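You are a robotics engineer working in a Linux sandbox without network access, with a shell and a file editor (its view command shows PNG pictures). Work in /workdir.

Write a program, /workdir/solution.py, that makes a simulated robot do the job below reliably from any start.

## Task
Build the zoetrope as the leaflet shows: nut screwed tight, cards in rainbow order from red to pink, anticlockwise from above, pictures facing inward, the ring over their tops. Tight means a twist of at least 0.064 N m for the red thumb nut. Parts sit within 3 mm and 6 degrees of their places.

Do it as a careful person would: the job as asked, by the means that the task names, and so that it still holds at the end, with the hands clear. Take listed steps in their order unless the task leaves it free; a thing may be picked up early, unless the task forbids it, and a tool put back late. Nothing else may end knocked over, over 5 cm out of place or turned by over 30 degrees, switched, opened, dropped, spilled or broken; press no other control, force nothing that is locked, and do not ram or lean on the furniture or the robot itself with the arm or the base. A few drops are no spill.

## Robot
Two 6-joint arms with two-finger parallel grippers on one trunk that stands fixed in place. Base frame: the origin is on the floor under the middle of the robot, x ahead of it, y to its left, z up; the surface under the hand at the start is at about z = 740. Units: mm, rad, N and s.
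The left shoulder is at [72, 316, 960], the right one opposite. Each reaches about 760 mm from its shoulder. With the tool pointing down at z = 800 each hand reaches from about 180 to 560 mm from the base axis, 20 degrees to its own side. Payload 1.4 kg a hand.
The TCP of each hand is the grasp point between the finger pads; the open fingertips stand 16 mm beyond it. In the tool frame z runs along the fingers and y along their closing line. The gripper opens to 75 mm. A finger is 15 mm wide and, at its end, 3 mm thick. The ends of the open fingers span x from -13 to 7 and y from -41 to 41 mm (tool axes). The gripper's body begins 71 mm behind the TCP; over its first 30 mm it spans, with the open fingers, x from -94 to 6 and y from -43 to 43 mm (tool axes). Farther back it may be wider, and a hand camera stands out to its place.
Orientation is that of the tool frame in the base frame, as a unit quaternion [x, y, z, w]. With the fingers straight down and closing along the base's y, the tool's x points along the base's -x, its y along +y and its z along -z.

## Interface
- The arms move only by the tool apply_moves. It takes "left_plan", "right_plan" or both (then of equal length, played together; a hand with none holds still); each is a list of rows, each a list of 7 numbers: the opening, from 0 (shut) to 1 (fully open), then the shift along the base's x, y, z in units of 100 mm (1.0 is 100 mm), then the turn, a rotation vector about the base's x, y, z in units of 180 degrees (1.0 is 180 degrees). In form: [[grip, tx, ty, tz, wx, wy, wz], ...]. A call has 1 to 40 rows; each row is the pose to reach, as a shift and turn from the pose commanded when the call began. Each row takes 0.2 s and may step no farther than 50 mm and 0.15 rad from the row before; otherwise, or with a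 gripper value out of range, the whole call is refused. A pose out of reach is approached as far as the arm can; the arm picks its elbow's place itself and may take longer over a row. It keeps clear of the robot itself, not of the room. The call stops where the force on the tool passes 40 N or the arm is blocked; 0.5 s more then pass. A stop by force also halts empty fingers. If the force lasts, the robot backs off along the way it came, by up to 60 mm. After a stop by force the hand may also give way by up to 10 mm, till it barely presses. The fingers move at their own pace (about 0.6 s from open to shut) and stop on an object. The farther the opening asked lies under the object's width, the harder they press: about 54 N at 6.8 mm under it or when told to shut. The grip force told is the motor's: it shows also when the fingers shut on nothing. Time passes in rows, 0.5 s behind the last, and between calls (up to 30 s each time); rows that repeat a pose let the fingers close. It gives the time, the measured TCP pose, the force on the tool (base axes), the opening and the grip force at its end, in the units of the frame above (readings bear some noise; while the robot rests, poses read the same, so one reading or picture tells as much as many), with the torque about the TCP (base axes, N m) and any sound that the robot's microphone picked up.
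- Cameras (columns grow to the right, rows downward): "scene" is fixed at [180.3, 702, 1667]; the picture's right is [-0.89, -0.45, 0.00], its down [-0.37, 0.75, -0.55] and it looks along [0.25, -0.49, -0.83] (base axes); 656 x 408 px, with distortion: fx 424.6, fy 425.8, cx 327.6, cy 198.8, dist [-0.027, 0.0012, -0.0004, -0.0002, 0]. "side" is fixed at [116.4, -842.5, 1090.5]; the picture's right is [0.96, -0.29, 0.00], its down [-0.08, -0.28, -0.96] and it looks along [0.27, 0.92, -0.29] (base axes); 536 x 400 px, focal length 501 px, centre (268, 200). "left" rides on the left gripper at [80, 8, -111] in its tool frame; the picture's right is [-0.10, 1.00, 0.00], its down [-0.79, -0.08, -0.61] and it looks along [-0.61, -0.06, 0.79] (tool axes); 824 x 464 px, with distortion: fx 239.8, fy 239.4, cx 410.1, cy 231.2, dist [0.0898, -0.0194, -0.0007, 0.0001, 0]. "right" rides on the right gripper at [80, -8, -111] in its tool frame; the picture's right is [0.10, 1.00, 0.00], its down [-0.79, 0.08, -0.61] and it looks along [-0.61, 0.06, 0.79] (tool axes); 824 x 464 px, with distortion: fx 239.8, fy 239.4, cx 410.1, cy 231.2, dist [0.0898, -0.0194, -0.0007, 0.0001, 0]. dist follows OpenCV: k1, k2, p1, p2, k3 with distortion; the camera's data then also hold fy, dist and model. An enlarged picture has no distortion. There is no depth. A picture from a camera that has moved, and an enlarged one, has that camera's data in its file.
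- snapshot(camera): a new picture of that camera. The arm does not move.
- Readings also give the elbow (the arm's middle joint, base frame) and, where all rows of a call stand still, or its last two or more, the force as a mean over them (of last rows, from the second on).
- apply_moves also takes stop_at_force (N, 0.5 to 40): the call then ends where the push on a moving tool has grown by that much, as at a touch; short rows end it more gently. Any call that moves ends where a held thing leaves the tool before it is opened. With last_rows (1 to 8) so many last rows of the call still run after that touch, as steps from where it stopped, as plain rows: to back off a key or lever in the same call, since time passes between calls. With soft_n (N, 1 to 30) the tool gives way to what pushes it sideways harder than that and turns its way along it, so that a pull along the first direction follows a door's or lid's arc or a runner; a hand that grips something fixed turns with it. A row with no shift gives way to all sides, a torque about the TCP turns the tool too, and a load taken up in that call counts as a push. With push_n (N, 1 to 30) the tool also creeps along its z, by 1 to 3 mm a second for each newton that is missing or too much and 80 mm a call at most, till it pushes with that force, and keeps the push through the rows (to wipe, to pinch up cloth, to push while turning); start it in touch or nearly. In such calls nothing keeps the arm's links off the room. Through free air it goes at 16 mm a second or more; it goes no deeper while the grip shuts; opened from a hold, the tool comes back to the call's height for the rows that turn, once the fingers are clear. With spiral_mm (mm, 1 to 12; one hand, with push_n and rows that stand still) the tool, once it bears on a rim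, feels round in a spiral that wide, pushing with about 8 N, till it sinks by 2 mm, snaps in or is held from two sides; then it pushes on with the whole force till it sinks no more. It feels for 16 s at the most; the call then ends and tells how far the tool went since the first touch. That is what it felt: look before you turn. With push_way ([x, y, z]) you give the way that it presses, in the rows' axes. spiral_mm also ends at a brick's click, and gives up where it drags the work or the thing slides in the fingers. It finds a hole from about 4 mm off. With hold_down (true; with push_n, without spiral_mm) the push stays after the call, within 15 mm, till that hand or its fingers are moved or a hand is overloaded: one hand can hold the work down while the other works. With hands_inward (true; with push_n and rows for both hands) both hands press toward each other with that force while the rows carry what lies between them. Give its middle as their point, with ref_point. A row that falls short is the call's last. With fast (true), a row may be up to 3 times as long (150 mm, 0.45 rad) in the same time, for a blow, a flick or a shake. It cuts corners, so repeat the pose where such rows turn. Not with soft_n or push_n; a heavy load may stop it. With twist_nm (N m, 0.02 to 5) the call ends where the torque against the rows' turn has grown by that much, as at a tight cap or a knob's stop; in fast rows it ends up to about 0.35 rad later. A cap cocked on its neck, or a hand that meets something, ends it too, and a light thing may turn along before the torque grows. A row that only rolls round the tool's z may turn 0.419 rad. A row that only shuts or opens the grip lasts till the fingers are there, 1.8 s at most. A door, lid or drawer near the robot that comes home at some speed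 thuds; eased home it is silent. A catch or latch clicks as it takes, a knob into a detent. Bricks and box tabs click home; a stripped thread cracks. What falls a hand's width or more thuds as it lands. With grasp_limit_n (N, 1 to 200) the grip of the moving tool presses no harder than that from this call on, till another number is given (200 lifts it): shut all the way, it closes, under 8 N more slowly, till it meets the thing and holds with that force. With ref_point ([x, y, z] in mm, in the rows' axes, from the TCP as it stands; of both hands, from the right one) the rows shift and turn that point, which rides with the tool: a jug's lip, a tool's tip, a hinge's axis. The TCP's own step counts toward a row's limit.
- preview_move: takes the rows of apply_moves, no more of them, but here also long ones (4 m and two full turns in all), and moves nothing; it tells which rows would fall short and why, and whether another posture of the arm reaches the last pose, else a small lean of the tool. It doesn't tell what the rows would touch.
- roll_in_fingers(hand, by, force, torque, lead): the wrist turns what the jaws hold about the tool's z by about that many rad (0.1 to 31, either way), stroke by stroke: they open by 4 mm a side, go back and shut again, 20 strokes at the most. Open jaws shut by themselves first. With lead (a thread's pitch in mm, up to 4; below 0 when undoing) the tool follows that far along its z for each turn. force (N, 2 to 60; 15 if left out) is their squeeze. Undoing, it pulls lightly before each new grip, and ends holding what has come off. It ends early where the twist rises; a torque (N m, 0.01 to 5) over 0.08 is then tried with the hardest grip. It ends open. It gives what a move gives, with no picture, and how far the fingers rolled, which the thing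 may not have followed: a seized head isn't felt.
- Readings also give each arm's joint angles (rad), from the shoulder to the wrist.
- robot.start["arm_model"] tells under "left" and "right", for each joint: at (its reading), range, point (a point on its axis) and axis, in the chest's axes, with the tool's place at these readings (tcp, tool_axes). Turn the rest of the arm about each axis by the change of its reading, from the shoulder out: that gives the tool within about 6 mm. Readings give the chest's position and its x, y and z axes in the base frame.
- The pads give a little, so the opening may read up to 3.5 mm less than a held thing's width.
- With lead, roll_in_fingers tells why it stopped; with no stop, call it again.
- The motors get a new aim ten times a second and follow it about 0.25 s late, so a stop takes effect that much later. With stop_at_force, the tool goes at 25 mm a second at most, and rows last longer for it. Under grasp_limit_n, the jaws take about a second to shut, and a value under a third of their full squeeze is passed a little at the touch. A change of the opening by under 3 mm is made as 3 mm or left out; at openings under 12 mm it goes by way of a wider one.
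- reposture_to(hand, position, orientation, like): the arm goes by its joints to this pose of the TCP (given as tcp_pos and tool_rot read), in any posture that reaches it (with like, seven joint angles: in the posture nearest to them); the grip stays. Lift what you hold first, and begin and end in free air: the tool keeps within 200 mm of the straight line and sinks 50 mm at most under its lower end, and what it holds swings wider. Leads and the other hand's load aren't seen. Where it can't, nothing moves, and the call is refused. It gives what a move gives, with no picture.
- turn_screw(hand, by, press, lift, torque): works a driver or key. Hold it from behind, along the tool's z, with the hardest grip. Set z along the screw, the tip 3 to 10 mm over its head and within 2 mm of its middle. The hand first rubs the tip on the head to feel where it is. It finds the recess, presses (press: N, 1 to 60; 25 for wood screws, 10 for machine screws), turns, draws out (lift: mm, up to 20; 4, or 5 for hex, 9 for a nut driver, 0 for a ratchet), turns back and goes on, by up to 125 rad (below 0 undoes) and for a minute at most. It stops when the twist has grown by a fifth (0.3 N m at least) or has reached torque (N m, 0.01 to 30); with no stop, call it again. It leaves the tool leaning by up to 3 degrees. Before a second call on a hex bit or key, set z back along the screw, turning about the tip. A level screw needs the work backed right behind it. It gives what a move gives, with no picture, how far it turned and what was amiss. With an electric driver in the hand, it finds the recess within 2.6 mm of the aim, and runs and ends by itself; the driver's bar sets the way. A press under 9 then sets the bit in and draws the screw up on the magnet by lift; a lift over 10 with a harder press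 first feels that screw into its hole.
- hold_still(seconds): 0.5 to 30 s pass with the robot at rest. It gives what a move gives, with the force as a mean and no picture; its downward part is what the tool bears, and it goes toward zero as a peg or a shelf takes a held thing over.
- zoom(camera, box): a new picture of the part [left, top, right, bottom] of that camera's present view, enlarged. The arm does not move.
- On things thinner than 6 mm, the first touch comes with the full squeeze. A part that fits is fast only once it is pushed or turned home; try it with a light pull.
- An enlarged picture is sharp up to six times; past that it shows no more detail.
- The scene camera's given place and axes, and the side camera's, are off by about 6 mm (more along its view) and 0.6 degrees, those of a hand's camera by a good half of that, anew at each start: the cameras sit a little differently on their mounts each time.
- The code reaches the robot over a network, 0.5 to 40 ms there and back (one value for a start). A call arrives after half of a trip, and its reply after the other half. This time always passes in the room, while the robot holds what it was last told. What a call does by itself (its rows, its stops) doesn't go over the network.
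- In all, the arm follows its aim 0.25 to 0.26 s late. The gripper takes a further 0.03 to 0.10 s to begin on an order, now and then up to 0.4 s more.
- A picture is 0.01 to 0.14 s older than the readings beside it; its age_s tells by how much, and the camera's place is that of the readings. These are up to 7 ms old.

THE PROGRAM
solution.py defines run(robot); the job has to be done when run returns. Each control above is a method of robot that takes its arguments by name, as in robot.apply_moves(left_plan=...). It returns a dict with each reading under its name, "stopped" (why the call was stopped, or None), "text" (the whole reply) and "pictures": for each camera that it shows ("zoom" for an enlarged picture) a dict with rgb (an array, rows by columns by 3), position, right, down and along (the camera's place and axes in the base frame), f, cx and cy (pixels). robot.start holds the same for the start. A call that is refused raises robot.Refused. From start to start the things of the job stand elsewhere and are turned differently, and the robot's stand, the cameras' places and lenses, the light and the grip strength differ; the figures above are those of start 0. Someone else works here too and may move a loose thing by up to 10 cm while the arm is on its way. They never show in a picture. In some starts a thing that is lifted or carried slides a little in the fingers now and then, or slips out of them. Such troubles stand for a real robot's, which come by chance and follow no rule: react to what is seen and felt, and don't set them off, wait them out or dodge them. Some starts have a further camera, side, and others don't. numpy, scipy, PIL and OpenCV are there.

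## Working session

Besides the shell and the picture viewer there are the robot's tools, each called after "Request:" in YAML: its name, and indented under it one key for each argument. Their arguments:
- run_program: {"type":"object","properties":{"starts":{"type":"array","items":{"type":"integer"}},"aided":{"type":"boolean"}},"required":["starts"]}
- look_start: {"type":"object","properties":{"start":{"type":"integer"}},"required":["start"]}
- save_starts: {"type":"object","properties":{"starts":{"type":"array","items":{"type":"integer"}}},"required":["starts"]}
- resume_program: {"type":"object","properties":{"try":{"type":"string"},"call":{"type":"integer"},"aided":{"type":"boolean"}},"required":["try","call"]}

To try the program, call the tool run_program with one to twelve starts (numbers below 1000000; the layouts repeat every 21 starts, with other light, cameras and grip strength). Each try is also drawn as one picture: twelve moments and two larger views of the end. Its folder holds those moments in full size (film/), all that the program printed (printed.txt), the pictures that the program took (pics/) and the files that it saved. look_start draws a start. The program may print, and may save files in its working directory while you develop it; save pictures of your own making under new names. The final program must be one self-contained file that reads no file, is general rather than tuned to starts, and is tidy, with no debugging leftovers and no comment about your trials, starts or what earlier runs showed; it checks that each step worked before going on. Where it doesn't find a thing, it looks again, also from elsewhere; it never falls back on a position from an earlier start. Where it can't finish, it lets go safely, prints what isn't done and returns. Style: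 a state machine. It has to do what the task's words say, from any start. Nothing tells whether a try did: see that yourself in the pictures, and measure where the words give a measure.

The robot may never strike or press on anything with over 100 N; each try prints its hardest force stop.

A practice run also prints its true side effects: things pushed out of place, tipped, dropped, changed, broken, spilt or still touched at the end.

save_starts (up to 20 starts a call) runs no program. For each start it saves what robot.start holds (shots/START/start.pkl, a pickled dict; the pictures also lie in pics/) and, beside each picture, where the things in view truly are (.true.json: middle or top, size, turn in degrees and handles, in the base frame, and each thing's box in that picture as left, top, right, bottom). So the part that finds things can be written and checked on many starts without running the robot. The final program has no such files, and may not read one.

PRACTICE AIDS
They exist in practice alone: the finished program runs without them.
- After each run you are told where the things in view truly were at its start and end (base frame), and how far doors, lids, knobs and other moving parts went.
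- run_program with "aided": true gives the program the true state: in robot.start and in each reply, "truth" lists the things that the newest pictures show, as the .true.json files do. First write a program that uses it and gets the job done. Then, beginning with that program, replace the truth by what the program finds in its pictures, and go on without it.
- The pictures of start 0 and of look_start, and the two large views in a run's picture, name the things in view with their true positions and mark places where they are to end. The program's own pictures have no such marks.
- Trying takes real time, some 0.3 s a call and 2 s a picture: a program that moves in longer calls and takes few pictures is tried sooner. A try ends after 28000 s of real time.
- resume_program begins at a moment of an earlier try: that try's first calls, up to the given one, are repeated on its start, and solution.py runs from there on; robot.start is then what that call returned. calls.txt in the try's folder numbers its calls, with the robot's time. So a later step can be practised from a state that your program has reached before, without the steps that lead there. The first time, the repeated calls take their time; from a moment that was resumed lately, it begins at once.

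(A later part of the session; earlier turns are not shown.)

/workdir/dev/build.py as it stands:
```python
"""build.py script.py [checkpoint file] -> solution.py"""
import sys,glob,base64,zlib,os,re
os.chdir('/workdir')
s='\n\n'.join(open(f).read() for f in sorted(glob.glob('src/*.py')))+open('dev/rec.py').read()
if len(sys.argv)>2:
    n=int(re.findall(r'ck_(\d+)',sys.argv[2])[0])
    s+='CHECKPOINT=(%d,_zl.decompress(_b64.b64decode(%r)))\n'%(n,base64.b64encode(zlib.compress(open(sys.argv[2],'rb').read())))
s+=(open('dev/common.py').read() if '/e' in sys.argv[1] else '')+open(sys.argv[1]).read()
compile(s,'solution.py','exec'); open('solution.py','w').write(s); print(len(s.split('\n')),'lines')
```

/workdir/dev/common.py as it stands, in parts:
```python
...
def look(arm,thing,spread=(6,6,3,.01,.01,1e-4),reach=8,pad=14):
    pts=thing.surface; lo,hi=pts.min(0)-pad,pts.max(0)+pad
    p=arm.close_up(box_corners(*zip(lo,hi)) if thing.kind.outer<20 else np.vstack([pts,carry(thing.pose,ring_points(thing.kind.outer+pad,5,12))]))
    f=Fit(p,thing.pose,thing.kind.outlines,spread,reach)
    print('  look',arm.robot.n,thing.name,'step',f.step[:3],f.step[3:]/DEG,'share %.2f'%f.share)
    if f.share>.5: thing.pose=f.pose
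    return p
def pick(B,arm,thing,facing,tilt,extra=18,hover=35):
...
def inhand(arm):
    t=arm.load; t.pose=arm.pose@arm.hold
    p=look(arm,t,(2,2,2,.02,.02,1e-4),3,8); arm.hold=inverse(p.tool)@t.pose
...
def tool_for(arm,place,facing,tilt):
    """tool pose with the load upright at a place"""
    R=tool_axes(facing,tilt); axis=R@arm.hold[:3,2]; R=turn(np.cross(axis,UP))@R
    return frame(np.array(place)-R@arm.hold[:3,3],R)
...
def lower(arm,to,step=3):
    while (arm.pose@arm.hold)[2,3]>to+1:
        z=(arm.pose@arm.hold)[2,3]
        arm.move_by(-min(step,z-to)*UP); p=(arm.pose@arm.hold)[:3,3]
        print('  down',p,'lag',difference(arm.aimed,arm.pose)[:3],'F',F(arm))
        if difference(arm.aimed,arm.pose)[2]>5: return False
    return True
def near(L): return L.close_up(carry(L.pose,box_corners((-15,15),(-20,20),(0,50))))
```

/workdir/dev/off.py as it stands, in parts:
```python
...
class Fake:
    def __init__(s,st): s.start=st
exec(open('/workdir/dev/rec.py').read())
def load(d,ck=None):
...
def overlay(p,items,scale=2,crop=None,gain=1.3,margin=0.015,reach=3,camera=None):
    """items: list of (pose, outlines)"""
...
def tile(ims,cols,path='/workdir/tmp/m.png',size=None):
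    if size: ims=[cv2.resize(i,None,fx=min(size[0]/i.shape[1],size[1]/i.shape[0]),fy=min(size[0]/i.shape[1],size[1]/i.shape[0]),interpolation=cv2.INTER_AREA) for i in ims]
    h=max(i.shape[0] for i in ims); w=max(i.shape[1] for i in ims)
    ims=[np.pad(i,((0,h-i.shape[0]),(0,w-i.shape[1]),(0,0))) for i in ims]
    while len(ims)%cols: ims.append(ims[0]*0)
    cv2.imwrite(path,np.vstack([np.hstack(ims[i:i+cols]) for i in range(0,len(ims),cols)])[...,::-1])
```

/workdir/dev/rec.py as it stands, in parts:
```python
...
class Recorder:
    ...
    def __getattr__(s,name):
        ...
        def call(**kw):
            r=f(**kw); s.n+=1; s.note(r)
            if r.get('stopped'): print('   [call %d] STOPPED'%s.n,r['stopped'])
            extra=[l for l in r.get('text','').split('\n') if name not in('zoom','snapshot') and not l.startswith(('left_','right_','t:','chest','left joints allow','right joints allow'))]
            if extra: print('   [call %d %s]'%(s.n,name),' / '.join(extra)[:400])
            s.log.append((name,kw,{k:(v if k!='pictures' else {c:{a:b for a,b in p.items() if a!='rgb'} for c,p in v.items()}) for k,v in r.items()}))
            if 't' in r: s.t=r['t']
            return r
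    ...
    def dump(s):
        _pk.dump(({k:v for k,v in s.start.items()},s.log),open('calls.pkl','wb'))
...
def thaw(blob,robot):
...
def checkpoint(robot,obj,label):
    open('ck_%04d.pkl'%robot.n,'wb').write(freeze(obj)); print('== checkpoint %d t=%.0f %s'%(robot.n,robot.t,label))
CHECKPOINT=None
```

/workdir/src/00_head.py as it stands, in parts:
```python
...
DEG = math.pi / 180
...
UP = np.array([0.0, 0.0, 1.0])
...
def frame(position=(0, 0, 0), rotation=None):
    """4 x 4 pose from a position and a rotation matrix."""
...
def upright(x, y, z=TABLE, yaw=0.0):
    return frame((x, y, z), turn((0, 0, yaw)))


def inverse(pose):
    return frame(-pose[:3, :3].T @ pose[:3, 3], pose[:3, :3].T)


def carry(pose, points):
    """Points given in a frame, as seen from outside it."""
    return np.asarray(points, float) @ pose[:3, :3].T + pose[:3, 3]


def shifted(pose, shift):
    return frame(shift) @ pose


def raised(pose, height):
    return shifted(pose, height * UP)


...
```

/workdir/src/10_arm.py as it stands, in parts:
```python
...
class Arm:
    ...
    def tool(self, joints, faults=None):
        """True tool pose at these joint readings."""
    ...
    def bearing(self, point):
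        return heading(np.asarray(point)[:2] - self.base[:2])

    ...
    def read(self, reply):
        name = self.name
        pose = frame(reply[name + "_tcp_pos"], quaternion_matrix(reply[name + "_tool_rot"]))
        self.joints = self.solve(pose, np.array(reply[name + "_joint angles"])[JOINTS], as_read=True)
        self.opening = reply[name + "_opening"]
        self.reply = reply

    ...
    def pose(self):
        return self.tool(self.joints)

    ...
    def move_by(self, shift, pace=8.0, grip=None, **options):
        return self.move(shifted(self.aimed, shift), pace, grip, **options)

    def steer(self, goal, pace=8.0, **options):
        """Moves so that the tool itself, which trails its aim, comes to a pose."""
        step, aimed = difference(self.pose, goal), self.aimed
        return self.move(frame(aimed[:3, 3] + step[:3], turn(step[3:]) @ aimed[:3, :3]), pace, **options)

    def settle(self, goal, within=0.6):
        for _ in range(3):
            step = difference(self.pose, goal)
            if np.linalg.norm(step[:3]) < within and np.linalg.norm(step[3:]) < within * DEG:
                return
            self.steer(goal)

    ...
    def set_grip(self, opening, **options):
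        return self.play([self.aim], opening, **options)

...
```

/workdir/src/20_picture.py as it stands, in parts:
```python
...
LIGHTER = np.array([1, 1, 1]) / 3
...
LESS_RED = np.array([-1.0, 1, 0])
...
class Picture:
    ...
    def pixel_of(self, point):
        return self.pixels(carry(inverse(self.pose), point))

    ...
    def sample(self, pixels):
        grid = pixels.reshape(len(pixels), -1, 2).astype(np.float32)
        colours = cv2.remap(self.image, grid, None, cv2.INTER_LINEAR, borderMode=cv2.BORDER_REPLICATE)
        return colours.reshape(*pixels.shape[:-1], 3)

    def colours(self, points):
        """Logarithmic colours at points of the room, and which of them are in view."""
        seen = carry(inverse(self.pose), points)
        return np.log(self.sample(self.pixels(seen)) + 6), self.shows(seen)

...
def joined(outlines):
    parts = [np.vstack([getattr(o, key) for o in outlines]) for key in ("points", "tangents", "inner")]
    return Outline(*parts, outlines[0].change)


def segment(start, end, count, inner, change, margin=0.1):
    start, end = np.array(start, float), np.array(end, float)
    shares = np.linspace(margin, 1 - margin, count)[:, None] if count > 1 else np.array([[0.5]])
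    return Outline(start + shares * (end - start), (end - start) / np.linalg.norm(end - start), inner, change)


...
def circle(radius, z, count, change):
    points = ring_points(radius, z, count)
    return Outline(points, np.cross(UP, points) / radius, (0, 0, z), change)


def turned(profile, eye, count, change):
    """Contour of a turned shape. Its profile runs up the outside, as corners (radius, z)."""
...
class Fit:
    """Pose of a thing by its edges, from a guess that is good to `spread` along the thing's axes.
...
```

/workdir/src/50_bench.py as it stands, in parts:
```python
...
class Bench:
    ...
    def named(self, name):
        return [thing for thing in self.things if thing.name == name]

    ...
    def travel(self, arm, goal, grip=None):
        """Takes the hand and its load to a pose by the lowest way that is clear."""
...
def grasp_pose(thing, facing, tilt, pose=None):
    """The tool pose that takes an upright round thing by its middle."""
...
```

View /workdir/runs/016_start0/film.png

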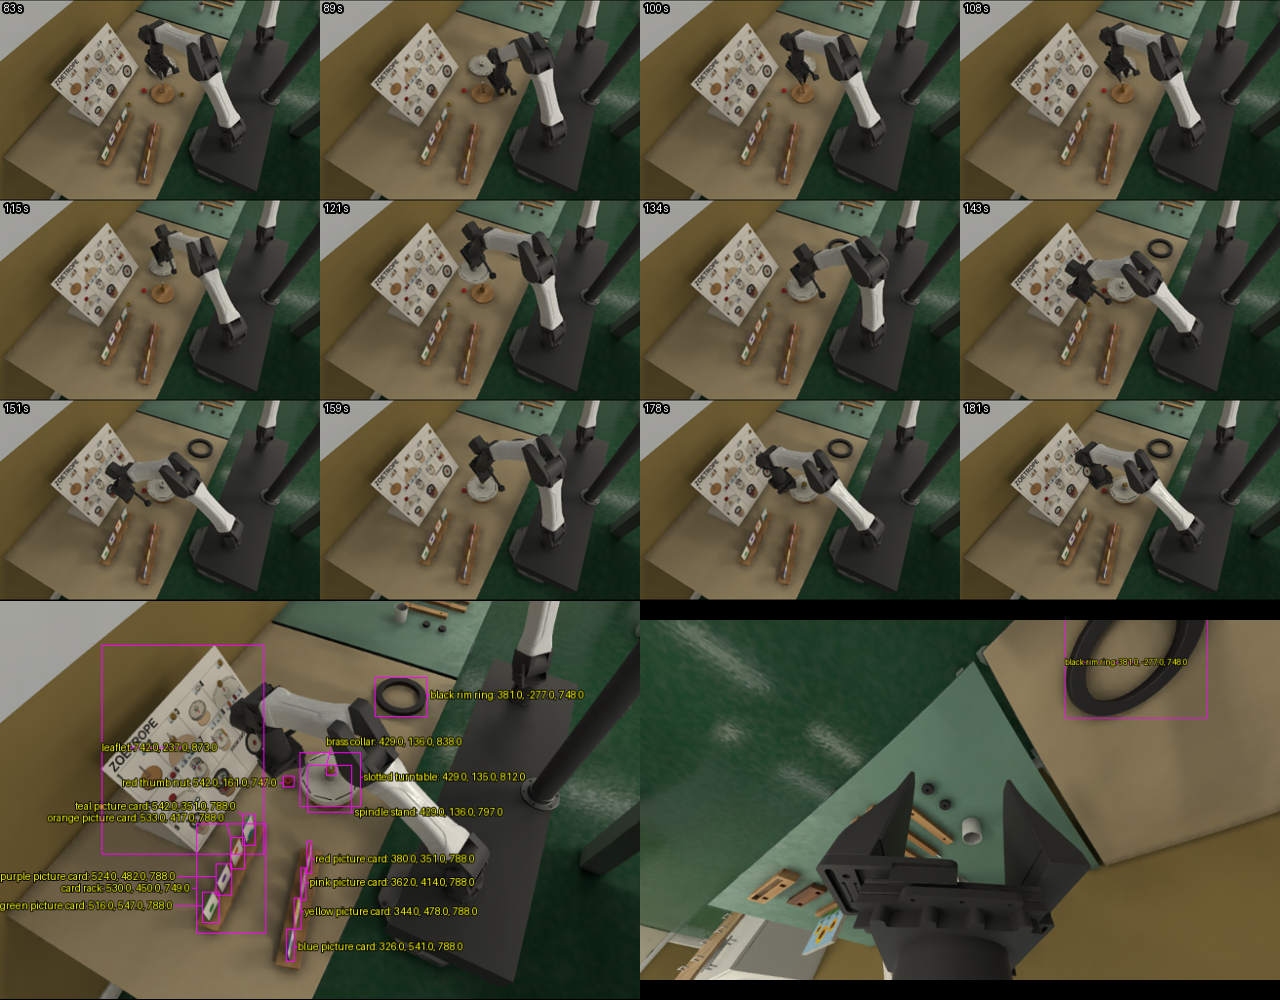

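```bash
cd /workdir
python3 - <<'E'
s=open('/workdir/dev/rec.py').read()
s=s.replace("if r.get('stopped'): print('   [call %d] STOPPED'%s.n,r['stopped'])","if r.get('stopped'):\n                print('   [call %d] STOPPED'%s.n,r['stopped'])\n                if STRICT and 'passed its limit' in r['stopped']: s.dump(); raise RuntimeError('force stop')")
s=s.replace("('left_','right_','t:','chest',","('left_','right_','t:','chest','stopped in row','stops so far',")
s=s.replace("CHECKPOINT=None","CHECKPOINT=None\nSTRICT=False")
open('/workdir/dev/rec.py','w').write(s)
open('/workdir/dev/common.py','a').write("STRICT=True\n")
E
cat > dev/e12.py <<'E'
def main(robot,B):
    L,R=B.arms
    stand=B.named('stand')[0]; t=B.named('turntable')[0]; S=t.place-52*UP
    face=L.bearing(S)
    out=np.array([math.cos(face),math.sin(face),0])
    G=grasp_pose(t,face,0); G=raised(G,6)
    B.travel(L,raised(G,50),55); L.steer(G); L.settle(G); L.set_grip(0); L.move_by(3*UP); L.move_by((-50,-15,0)); L.move_by(-2*UP); L.set_grip(55); L.move_by(45*UP)
    for x in (stand,t,*B.named('collar')): x.pose=shifted(x.pose,(-50,-15,0))
    look(L,t); S=t.place-52*UP; face=L.bearing(S)
    n=B.named('nut')[0]
    pick(B,L,n,L.bearing(n.place)+80*DEG,0)
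    B.travel(L,tool_for(L,S+128*UP+15*out,face,0)); inhand(L); look(L,t); S=t.place-52*UP; near(L)
    L.settle(tool_for(L,S+119*UP,face,0)); near(L)
    checkpoint(robot,B,'nut over')
    ok=lower(L,S[2]+106,2); near(L)
    checkpoint(robot,B,'nut on tip')
E
python3 dev/build.py dev/e12.py runs/016_start0/ck_0149.pkl
```

```text
1165 lines
```

Request:
resume_program:
  try: "runs/016_start0"
  call: 149

```text
start 0: the program ran to its end; ended at 202 s after 35 calls; force stops 0; side effects: zo nut is still touched; picture: runs/017_start0/film.png
truly, at the start (base frame, mm): spindle stand middle [438.0, 203.0, 797.0], turned 95.0 degrees; brass collar middle [349.0, 91.0, 746.0], turned 175.0 degrees; brass collar middle [573.0, 270.0, 746.0], turned 45.0 degrees; slotted turntable middle [531.0, -40.0, 760.0], turned -79.0 degrees; red picture card middle [380.0, 351.0, 788.0], turned 106.0 degrees; orange picture card middle [533.0, 417.0, 788.0], turned 98.0 degrees; yellow picture card middle [344.0, 478.0, 788.0], turned 106.0 degrees; green picture card middle [516.0, 547.0, 788.0], turned 98.0 degrees; teal picture card middle [542.0, 351.0, 788.0], turned 98.0 degrees; blue picture card middle [326.0, 541.0, 788.0], turned 106.0 degrees; purple picture card middle [524.0, 482.0, 788.0], turned 98.0 degrees; pink picture card middle [362.0, 414.0, 788.0], turned 106.0 degrees; black rim ring middle [381.0, -277.0, 748.0], turned 42.0 degrees; red thumb nut middle [542.0, 161.0, 747.0], turned 49.0 degrees; card rack middle [355.0, 446.0, 749.0], turned -74.0 degrees; card rack middle [530.0, 450.0, 749.0], turned -82.0 degrees
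truly, at the end (base frame, mm): spindle stand middle [403.0, 120.0, 797.0], turned 87.0 degrees; brass collar middle [403.0, 120.0, 838.0], turned 25.0 degrees; slotted turntable middle [403.0, 120.0, 812.0], turned -66.0 degrees; red picture card middle [380.0, 351.0, 788.0], turned 106.0 degrees; orange picture card middle [533.0, 417.0, 788.0], turned 98.0 degrees; yellow picture card middle [344.0, 478.0, 788.0], turned 106.0 degrees; green picture card middle [516.0, 547.0, 788.0], turned 98.0 degrees; teal picture card middle [542.0, 351.0, 788.0], turned 98.0 degrees; blue picture card middle [326.0, 541.0, 788.0], turned 106.0 degrees; purple picture card middle [524.0, 482.0, 788.0], turned 98.0 degrees; pink picture card middle [362.0, 414.0, 788.0], turned 106.0 degrees; black rim ring middle [381.0, -277.0, 748.0], turned 42.0 degrees; red thumb nut middle [401.0, 121.0, 862.0], turned -43.0 degrees; card rack middle [355.0, 446.0, 749.0], turned -74.0 degrees; leaflet middle [742.0, 237.0, 873.0], turned -88.0 degrees; rinsing cup middle [525.0, -660.0, 765.0], turned -90.0 degrees
  look 159 turntable step [7.53 1.23 1.57] [-0.07  0.05  0.  ] share 1.00
  look 161 nut step [ 2.48  0.01 -0.93] [ 0.1  -0.07  0.  ] share 0.69
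  at grasp err [-0.38  0.2  -0.68] F [-3.3  0.8  0.6]
  closed 26.2 54.6 err [ 0.42  0.19 -0.09] F [ 0.6 -0.3 -1.1]
  lifted 26.2 sag [-1.32 -0.18 -0.25] F [ 4.6 -1.  -0.5]
  look 169 nut step [ 1.04  0.72 -1.07] [-0.08 -0.26  0.  ] share 0.95
  look 171 nut step [ 0.08  0.06 -0.48] [ 0.24 -0.14 -0.  ] share 0.95
  look 172 turntable step [ 0.04 -0.34 -0.04] [0.02 0.08 0.  ] share 0.93
== checkpoint 175 t=196 nut over
  down [396.64 116.49 859.38] lag [0.1  0.99 1.33] F [ 6.2 -2.3 -0.3]
  down [396.25 116.3  856.98] lag [-0.29  0.8   0.93] F [-4.   1.5 -1.1]
  down [396.46 115.81 855.58] lag [-0.09  0.3   1.52] F [-1.6  0.7  0.5]
  down [396.41 116.3  853.69] lag [-0.19  0.79  1.62] F [-0.2 -0.2 -1.3]
  down [396.92 115.8  851.89] lag [0.31 0.28 1.82] F [1.6 0.4 3.3]
  down [397.06 116.09 851.49] lag [0.41 0.58 3.41] F [ 5.8 -3.1  8.9]
  down [397.13 116.33 851.  ] lag [0.39 0.87 4.9 ] F [ 3.8 -2.8 11.8]
  down [396.94 116.44 850.7 ] lag [0.19 0.96 6.6 ] F [ 4.8 -2.4 13.6]
== checkpoint 184 t=202 nut on tip
```

```bash
cd /workdir && cat > tmp/n1.py <<'E'
import sys; sys.path.insert(0,'/workdir/dev')
from off import *
import off
arms,pics,log=load('runs/017_start0','runs/016_start0/ck_0149.pkl')
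B=thaw(open('runs/017_start0/ck_0175.pkl','rb').read(),Fake(None)); L=B.arms[0]
print(pics.keys(), L.hold)
t=B.named('turntable')[0]; print(t.place)
ims=[]
for n in (161,169,171,173,175,184):
    p=pics[n]
    items=[(p.tool@L.hold,nut_outlines)] if n>161 else []
    if n>=173: items.append((t.pose@frame(40*UP),collar_outlines))
    ims.append(overlay(p,items,1,gain=1.6))
tile(ims,2,size=(800,460))
E
python3 tmp/n1.py
```

```text
dict_keys([159, 161, 169, 171, 172, 173, 175, 184]) [[-0.46 -0.89  0.01 -2.67]
 [-0.89  0.46  0.   -0.15]
 [-0.01 -0.01 -1.   21.61]
 [ 0.    0.    0.    1.  ]]
[396.95 115.93 793.1 ]
```

View /workdir/tmp/m.png

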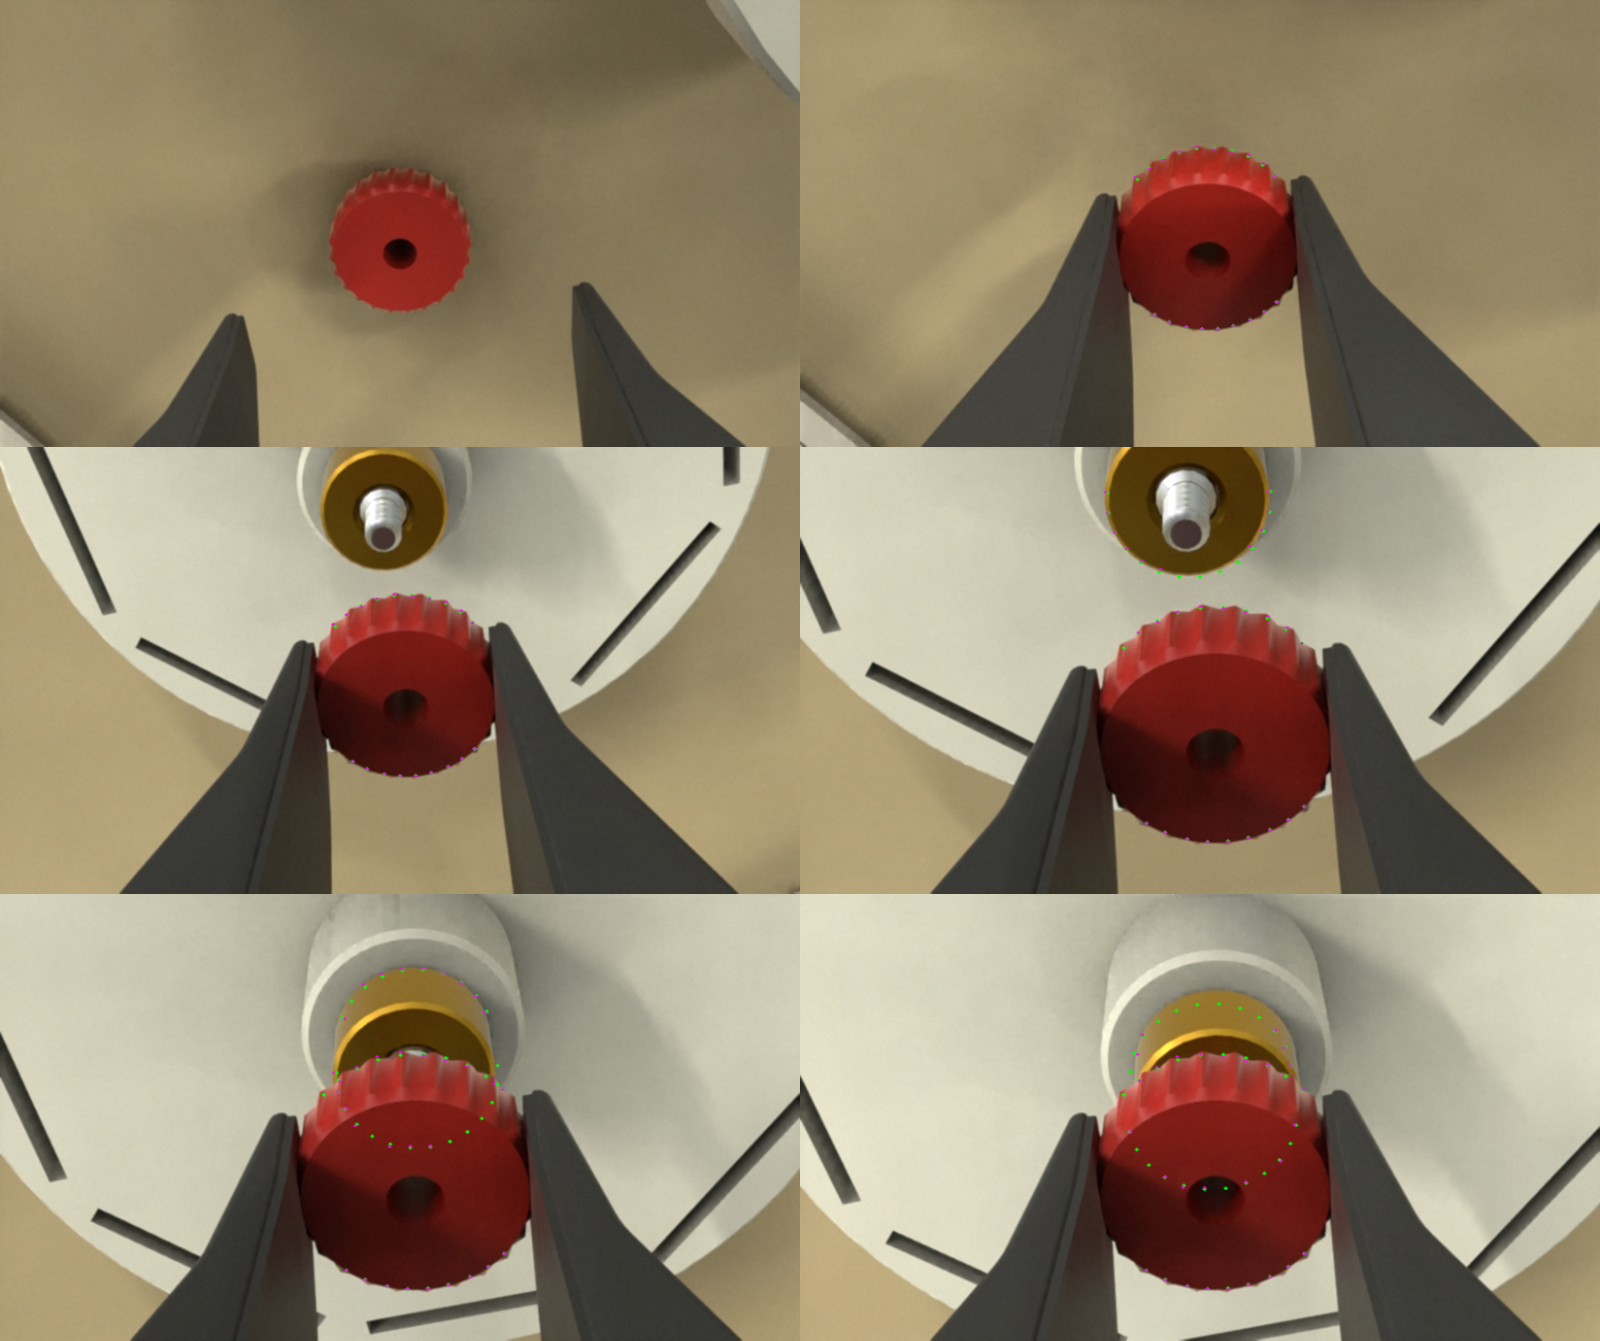

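```bash
cd /workdir && cat > tmp/n2.py <<'E'
import sys; sys.path.insert(0,'/workdir/dev')
from off import *
arms,pics,log=load('runs/017_start0','runs/016_start0/ck_0149.pkl')
B=thaw(open('runs/017_start0/ck_0175.pkl','rb').read(),Fake(None)); L=B.arms[0]
def mk(r,lo,hi,rt,n=96,bore=False,top=False):
    def ol(eye):
        o=[turned([(0,lo),(r,lo),(r,hi),(rt,14),(0,14)],eye,n,LESS_RED)]
        return o
    return ol
n0=B.named('nut')[0]
B0=thaw(open('runs/016_start0/ck_0149.pkl','rb').read(),Fake(None)); g=B0.named('nut')[0].pose
for r,lo,hi,rt in ((13.4,4,12.9,12.6),(13.4,4.5,12.9,12.85),(13.5,5,12.9,12.85),(13.7,5,12.5,12.85)):
    ol=mk(r,lo,hi,rt)
    f=Fit(pics[161],g,ol,(6,6,6,.001,.001,1e-4),6); print((r,lo,hi,rt),'table',f.pose[:3,3],round(f.share,2))
    for n in (169,171,173,175):
        p=pics[n]; f=Fit(p,p.tool@L.hold,ol,(3,3,3,.001,.001,1e-4),3,0.006); print('    ',n,(inverse(p.tool)@f.pose)[:3,3],round(f.share,2))
p=pics[173]
im=overlay(p,[(p.tool@L.hold,mk(13.4,4,12.9,12.6))],3,crop=20,gain=1.8,margin=0.006)
im2=overlay(pics[161],[(Fit(pics[161],g,mk(13.4,4,12.9,12.6),(6,6,6,.001,.001,1e-4),6).pose,mk(13.4,4,12.9,12.6))],4,crop=20,gain=1.5,margin=0.006)
tile([im,im2],2)
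E
python3 tmp/n2.py
```

```text
(13.4, 4, 12.9, 12.6) table [537.24 155.49 738.79] 0.69
     169 [-2.4  -0.09 21.24] 0.94
     171 [-2.54 -0.07 21.46] 0.96
     173 [-2.26 -0.07 21.03] 0.94
     175 [-1.93 -0.05 20.65] 0.83
(13.4, 4.5, 12.9, 12.85) table [537.03 155.16 739.34] 0.68
     169 [-2.   -0.05 21.03] 0.9
     171 [-2.19 -0.04 21.3 ] 0.94
     173 [-1.91 -0.03 20.87] 0.91
     175 [-1.57 -0.01 20.45] 0.85
(13.5, 5, 12.9, 12.85) table [537.06 155.31 739.02] 0.74
     169 [-1.62 -0.03 20.55] 0.93
     171 [-1.89 -0.   20.92] 0.94
     173 [-1.69 -0.01 20.6 ] 0.97
     175 [-1.66 -0.03 20.59] 0.88
(13.7, 5, 12.5, 12.85) table [537.42 155.75 738.05] 0.78
     169 [-2.11 -0.1  21.18] 0.93
     171 [-2.44 -0.08 21.61] 0.94
     173 [-2.32 -0.08 21.39] 0.99
     175 [-1.87 -0.07 20.85] 0.88
```

View /workdir/tmp/m.png

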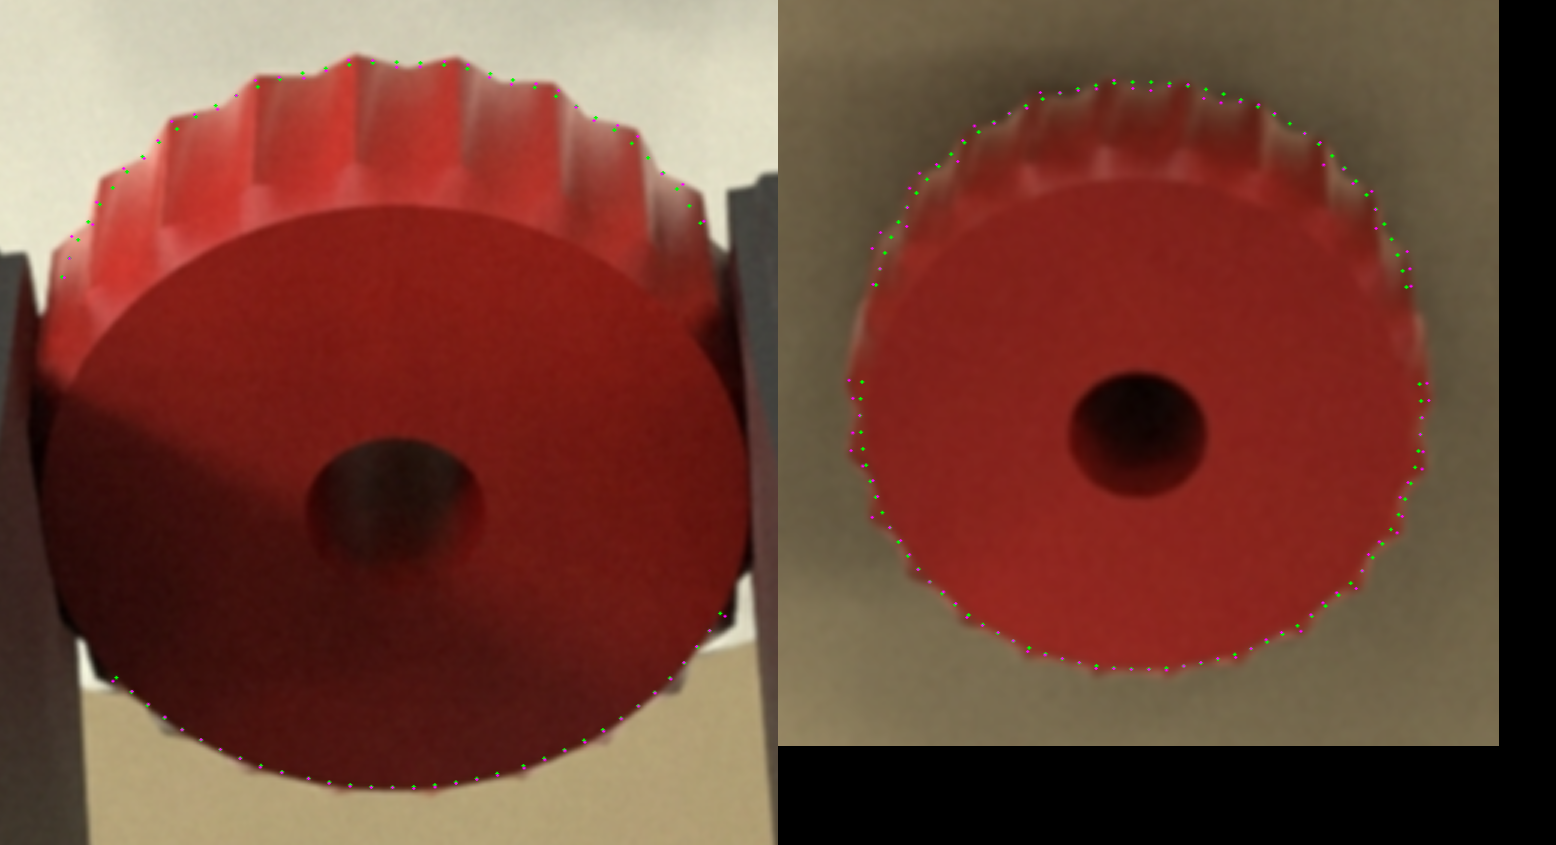

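```bash
cd /workdir && cat > tmp/n3.py <<'E'
import sys; sys.path.insert(0,'/workdir/dev')
from off import *
arms,pics,log=load('runs/017_start0','runs/016_start0/ck_0149.pkl')
B=thaw(open('runs/017_start0/ck_0175.pkl','rb').read(),Fake(None)); L=B.arms[0]
t=B.named('turntable')[0]
def slots(ap=67.1,ln=46.6,w=3.2,z=17.9):
    parts=[]
    for k in range(8):
        P=upright(0,0,z,k*math.pi/4); c=[carry(P,(ap+a*w/2,b*ln/2,0)) for a,b in((-1,-1),(1,-1),(1,1),(-1,1))]
        parts+=[segment(c[i],c[(i+1)%4],(1,6)[i%2],carry(P,(ap,0,0)),LIGHTER) for i in range(4)]
    return joined(parts)
def yaw_of(p,pose):
    ys=np.arange(0,45,1)*DEG; sc=[]
    base=np.array([(67.1,y,17.9) for y in np.linspace(-22,22,12)])
    for y in ys:
        pts=np.vstack([carry(pose@upright(0,0,0,y+k*math.pi/4),base) for k in range(8)])
        c,s=p.colours(pts); sc.append(c.mean(1)[s].mean() if s.any() else 9)
    return ys[np.argmin(sc)]
P=t.pose@upright(0,0,0,yaw_of(pics[172],t.pose))
sl=slots()
ims=[]
for n in (159,172,171,173,175,184):
    p=pics[n]
    g=P if n>159 else P@upright(0,0,0,0)
    f0=Fit(p,g,turntable_outlines,(3,3,3,.02,.02,1e-4),4)
    f=Fit(p,g,lambda e:[sl],(3,3,3,.02,.02,.03),3)
    fc=Fit(p,f.pose@frame(40*UP),collar_outlines,(3,3,3,.001,.001,1e-4),1.5)
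    print(n,'rim',f0.pose[:3,3],round(f0.share,2),'slots',f.pose[:3,3],f.step[3:]/DEG,round(f.share,2),'collar rel',fc.step[:3],round(fc.share,2))
    if n>=175:
        fn=Fit(p,p.tool@L.hold,nut_outlines,(3,3,3,.001,.001,1e-4),3,0.006); print('   nut rel',(inverse(f.pose)@fn.pose)[:3,3]+52*UP, 'world-rel',fn.pose[:3,3]-f.pose[:3,3]+52*UP)
    ims.append(overlay(p,[(f.pose,lambda e:[sl]),(f.pose@frame(40*UP),collar_outlines)],1,gain=1.3))
tile(ims,2,size=(800,460))
E
python3 tmp/n3.py
```

```text
159 rim [396.92 116.27 793.14] 1.0 slots [397.   116.25 792.74] [0.14 0.02 0.36] 0.98 collar rel [ 1.06 -1.33 -4.02] 0.92
172 rim [396.95 115.93 793.11] 0.93 slots [397.01 115.89 792.68] [ 0.07 -0.03  0.36] 0.89 collar rel [ 0.63 -1.27 -4.69] 0.92
171 rim [396.98 115.89 792.85] 0.88 slots [396.99 115.88 792.77] [0.09 0.01 0.41] 0.76 collar rel [-0.2 -0.1 -1.2] 1.0
173 rim [396.9  115.75 792.81] 0.73 slots [396.86 116.15 793.02] [-0.23  0.32  0.17] 0.71 collar rel [-0.67 -0.37 -0.6 ] 1.0
175 rim [396.76 115.71 793.01] 0.88 slots [396.92 115.67 792.89] [0.04 0.03 0.51] 0.97 collar rel [-0.19 -0.02 -0.41] 0.75
   nut rel [ -0.73   0.24 119.64] world-rel [ -0.06  -0.   119.64]
184 rim [396.64 117.14 790.98] 0.62 slots [396.96 117.1  790.74] [0.02 0.23 0.28] 0.96 collar rel [-0.96  0.7   2.07] 0.71
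   nut rel [ -0.78  -0.7  111.17] world-rel [  0.35  -0.8  111.17]
```

View /workdir/tmp/m.png

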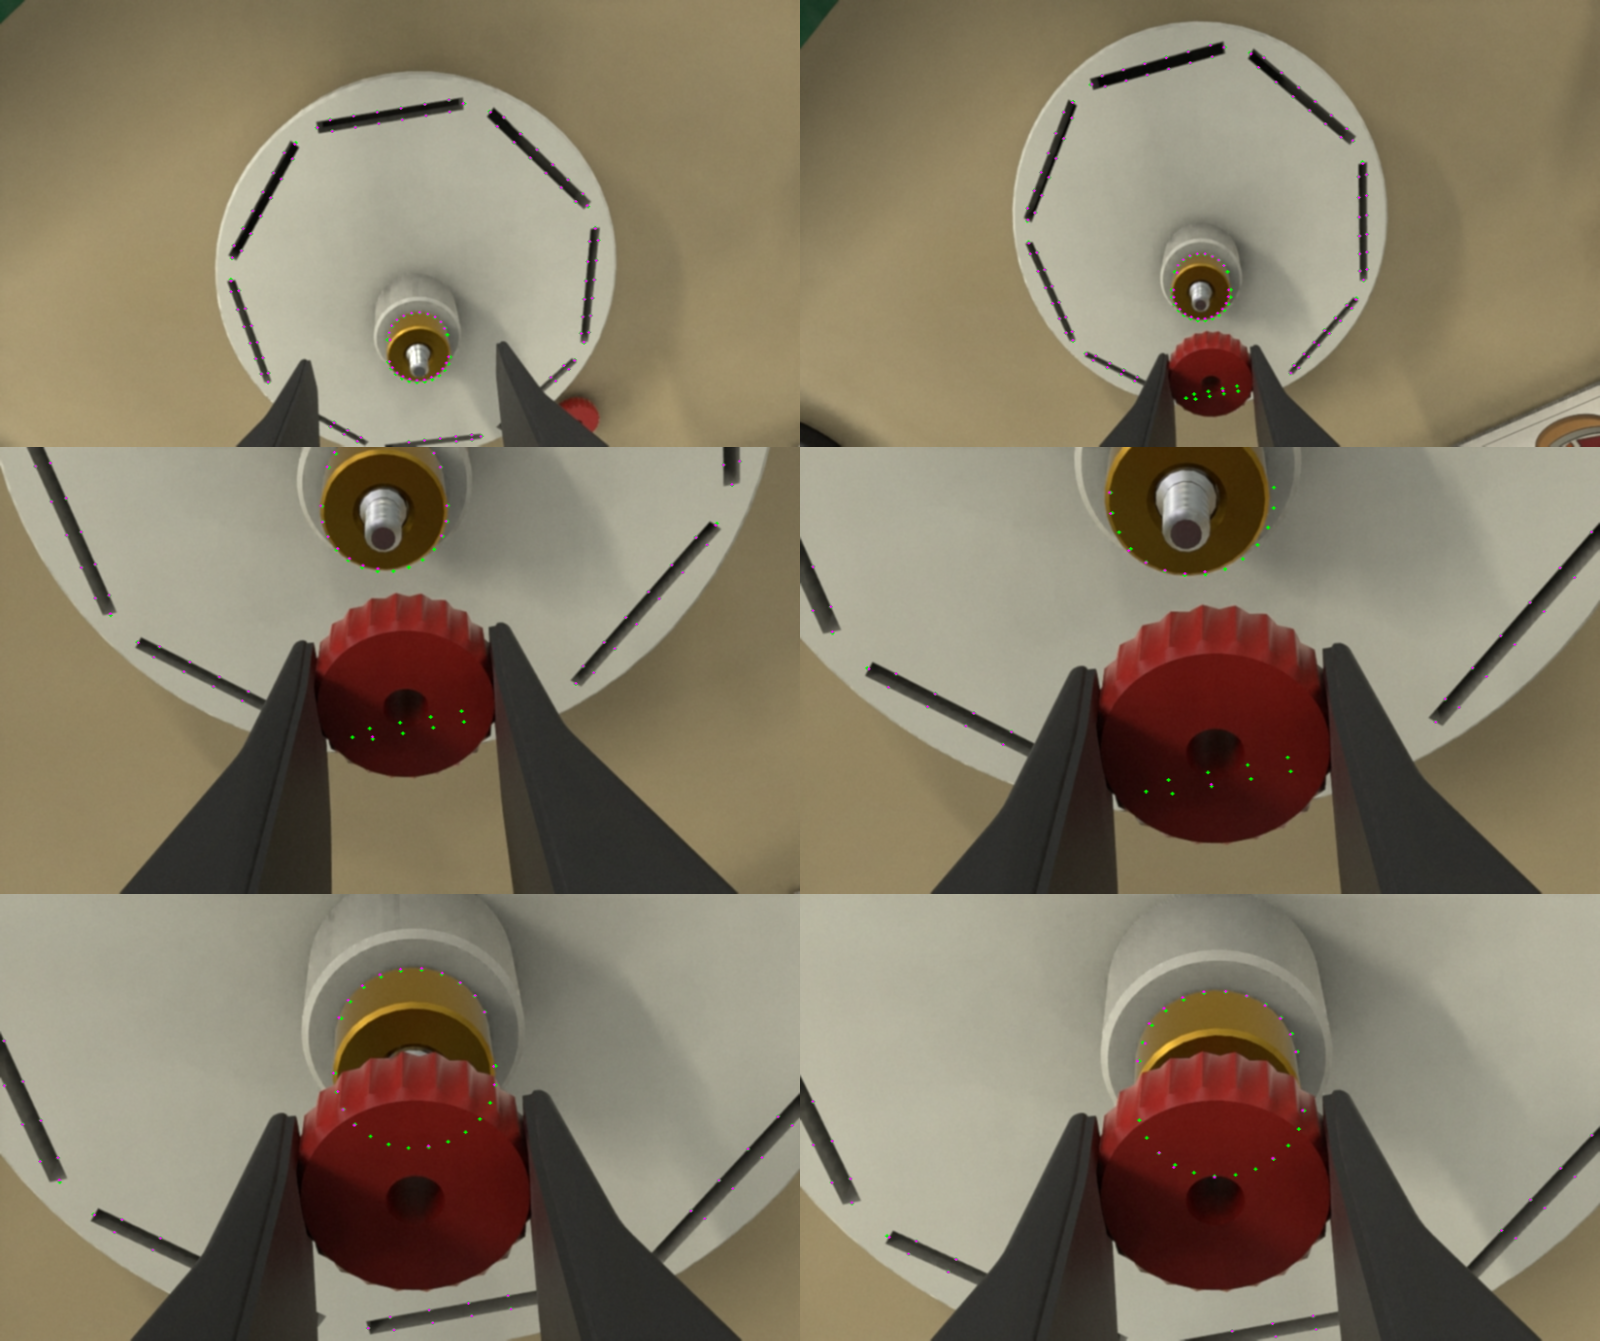

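```bash
cd /workdir && cat >> tmp/n3.py <<'E'
p=pics[184]; f=Fit(p,P,lambda e:[sl],(3,3,3,.02,.02,.03),3)
def ortho(p,pose,half,ppm):
    g=np.arange(-half,half,1/ppm); pts=np.stack(np.broadcast_arrays(g[None,:],-g[:,None],0*g[:,None]),-1)
    return p.sample(p.pixel_of(carry(pose,pts)))
ims=[]
for z in (129,120,119):
    pose=frame(f.pose[:3,3]+(z-52)*UP); o=np.clip(ortho(p,pose,18,16)*1.9,0,255).astype(np.uint8).copy()
    c=np.array([-1.95,0.55])
    for r in (3,12.5,13,14): cv2.circle(o,(int((18+c[0])*256),int((18-c[1])*256)),int(r*256),(0,255,0),1,cv2.LINE_AA,4)
    ims.append(o)
tile(ims,3)
E
python3 tmp/n3.py >/dev/null
```

```text
(no output)
```

View /workdir/tmp/m.png

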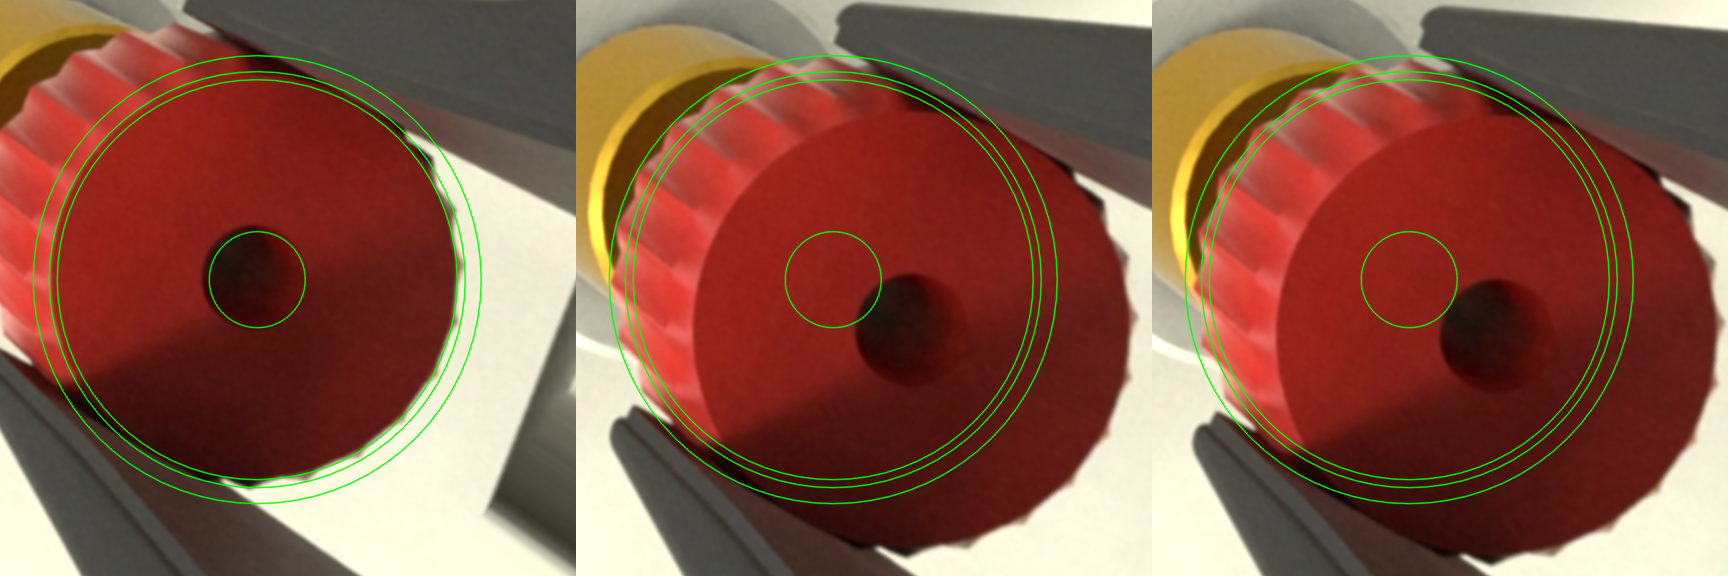

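```bash
cd /workdir && cat > tmp/n4.py <<'E'
exec(open('tmp/n3.py').read().split("ims=[]")[0])
p=pics[184]; f=Fit(p,P,lambda e:[sl],(3,3,3,.02,.02,.03),3)
B0=thaw(open('runs/016_start0/ck_0149.pkl','rb').read(),Fake(None)); g=B0.named('nut')[0].pose
for r,lo,hi,rt in ((13.25,5,12.9,12.6),(13.2,5,12.9,12.6),(13.3,5.2,12.9,12.6),(13.3,5.4,12.9,12.65)):
    ol=lambda eye:[turned([(0,lo),(r,lo),(r,hi),(rt,14),(0,14)],eye,72,LESS_RED)]
    ft=Fit(pics[161],g,ol,(6,6,6,.001,.001,1e-4),6); print((r,lo,hi,rt),'table',ft.pose[:3,3],round(ft.share,2))
    for n in (169,171,173,175,184):
        q=pics[n]; fn=Fit(q,q.tool@L.hold,ol,(3,3,3,.001,.001,1e-4),3,0.006); fn=Fit(q,fn.pose,ol,(3,3,3,.001,.001,1e-4),1,0.006); print('    ',n,(inverse(q.tool)@fn.pose)[:3,3],round(fn.share,2))
    print('   rel',fn.pose[:3,3]-f.pose[:3,3]+52*UP)
E
python3 tmp/n4.py
```

```text
(13.25, 5, 12.9, 12.6) table [536.5  154.43 741.26] 0.74
     169 [-0.36  0.03 18.6 ] 0.88
     171 [-0.46  0.02 18.76] 0.88
     173 [-0.23  0.04 18.41] 0.92
     175 [-0.15  0.05 18.32] 0.9
     184 [ 0.52  0.15 17.46] 0.9
   rel [ -2.91   1.29 116.12]
(13.2, 5, 12.9, 12.6) table [536.43 154.31 741.54] 0.64
     169 [-0.19  0.05 18.37] 0.88
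     171 [-0.3   0.04 18.55] 0.86
     173 [-0.04  0.05 18.15] 0.9
     175 [ 0.28  0.1  17.77] 0.92
     184 [ 0.72  0.16 17.2 ] 0.9
   rel [ -3.07   1.39 116.38]
(13.3, 5.2, 12.9, 12.6) table [536.7  154.74 740.54] 0.65
     169 [-0.27  0.04 18.5 ] 0.96
     171 [-0.37  0.03 18.67] 0.92
     173 [-0.16  0.04 18.33] 0.92
     175 [-0.11  0.05 18.29] 0.92
     184 [ 0.51  0.13 17.5 ] 0.9
   rel [ -2.9    1.26 116.08]
(13.3, 5.4, 12.9, 12.65) table [536.65 154.65 740.71] 0.68
     169 [-0.07  0.08 18.3 ] 0.96
     171 [-0.17  0.07 18.47] 0.9
     173 [ 0.07  0.08 18.09] 0.9
     175 [ 0.16  0.11 18.  ] 0.9
     184 [ 0.51  0.13 17.55] 0.9
   rel [ -2.91   1.26 116.03]
```

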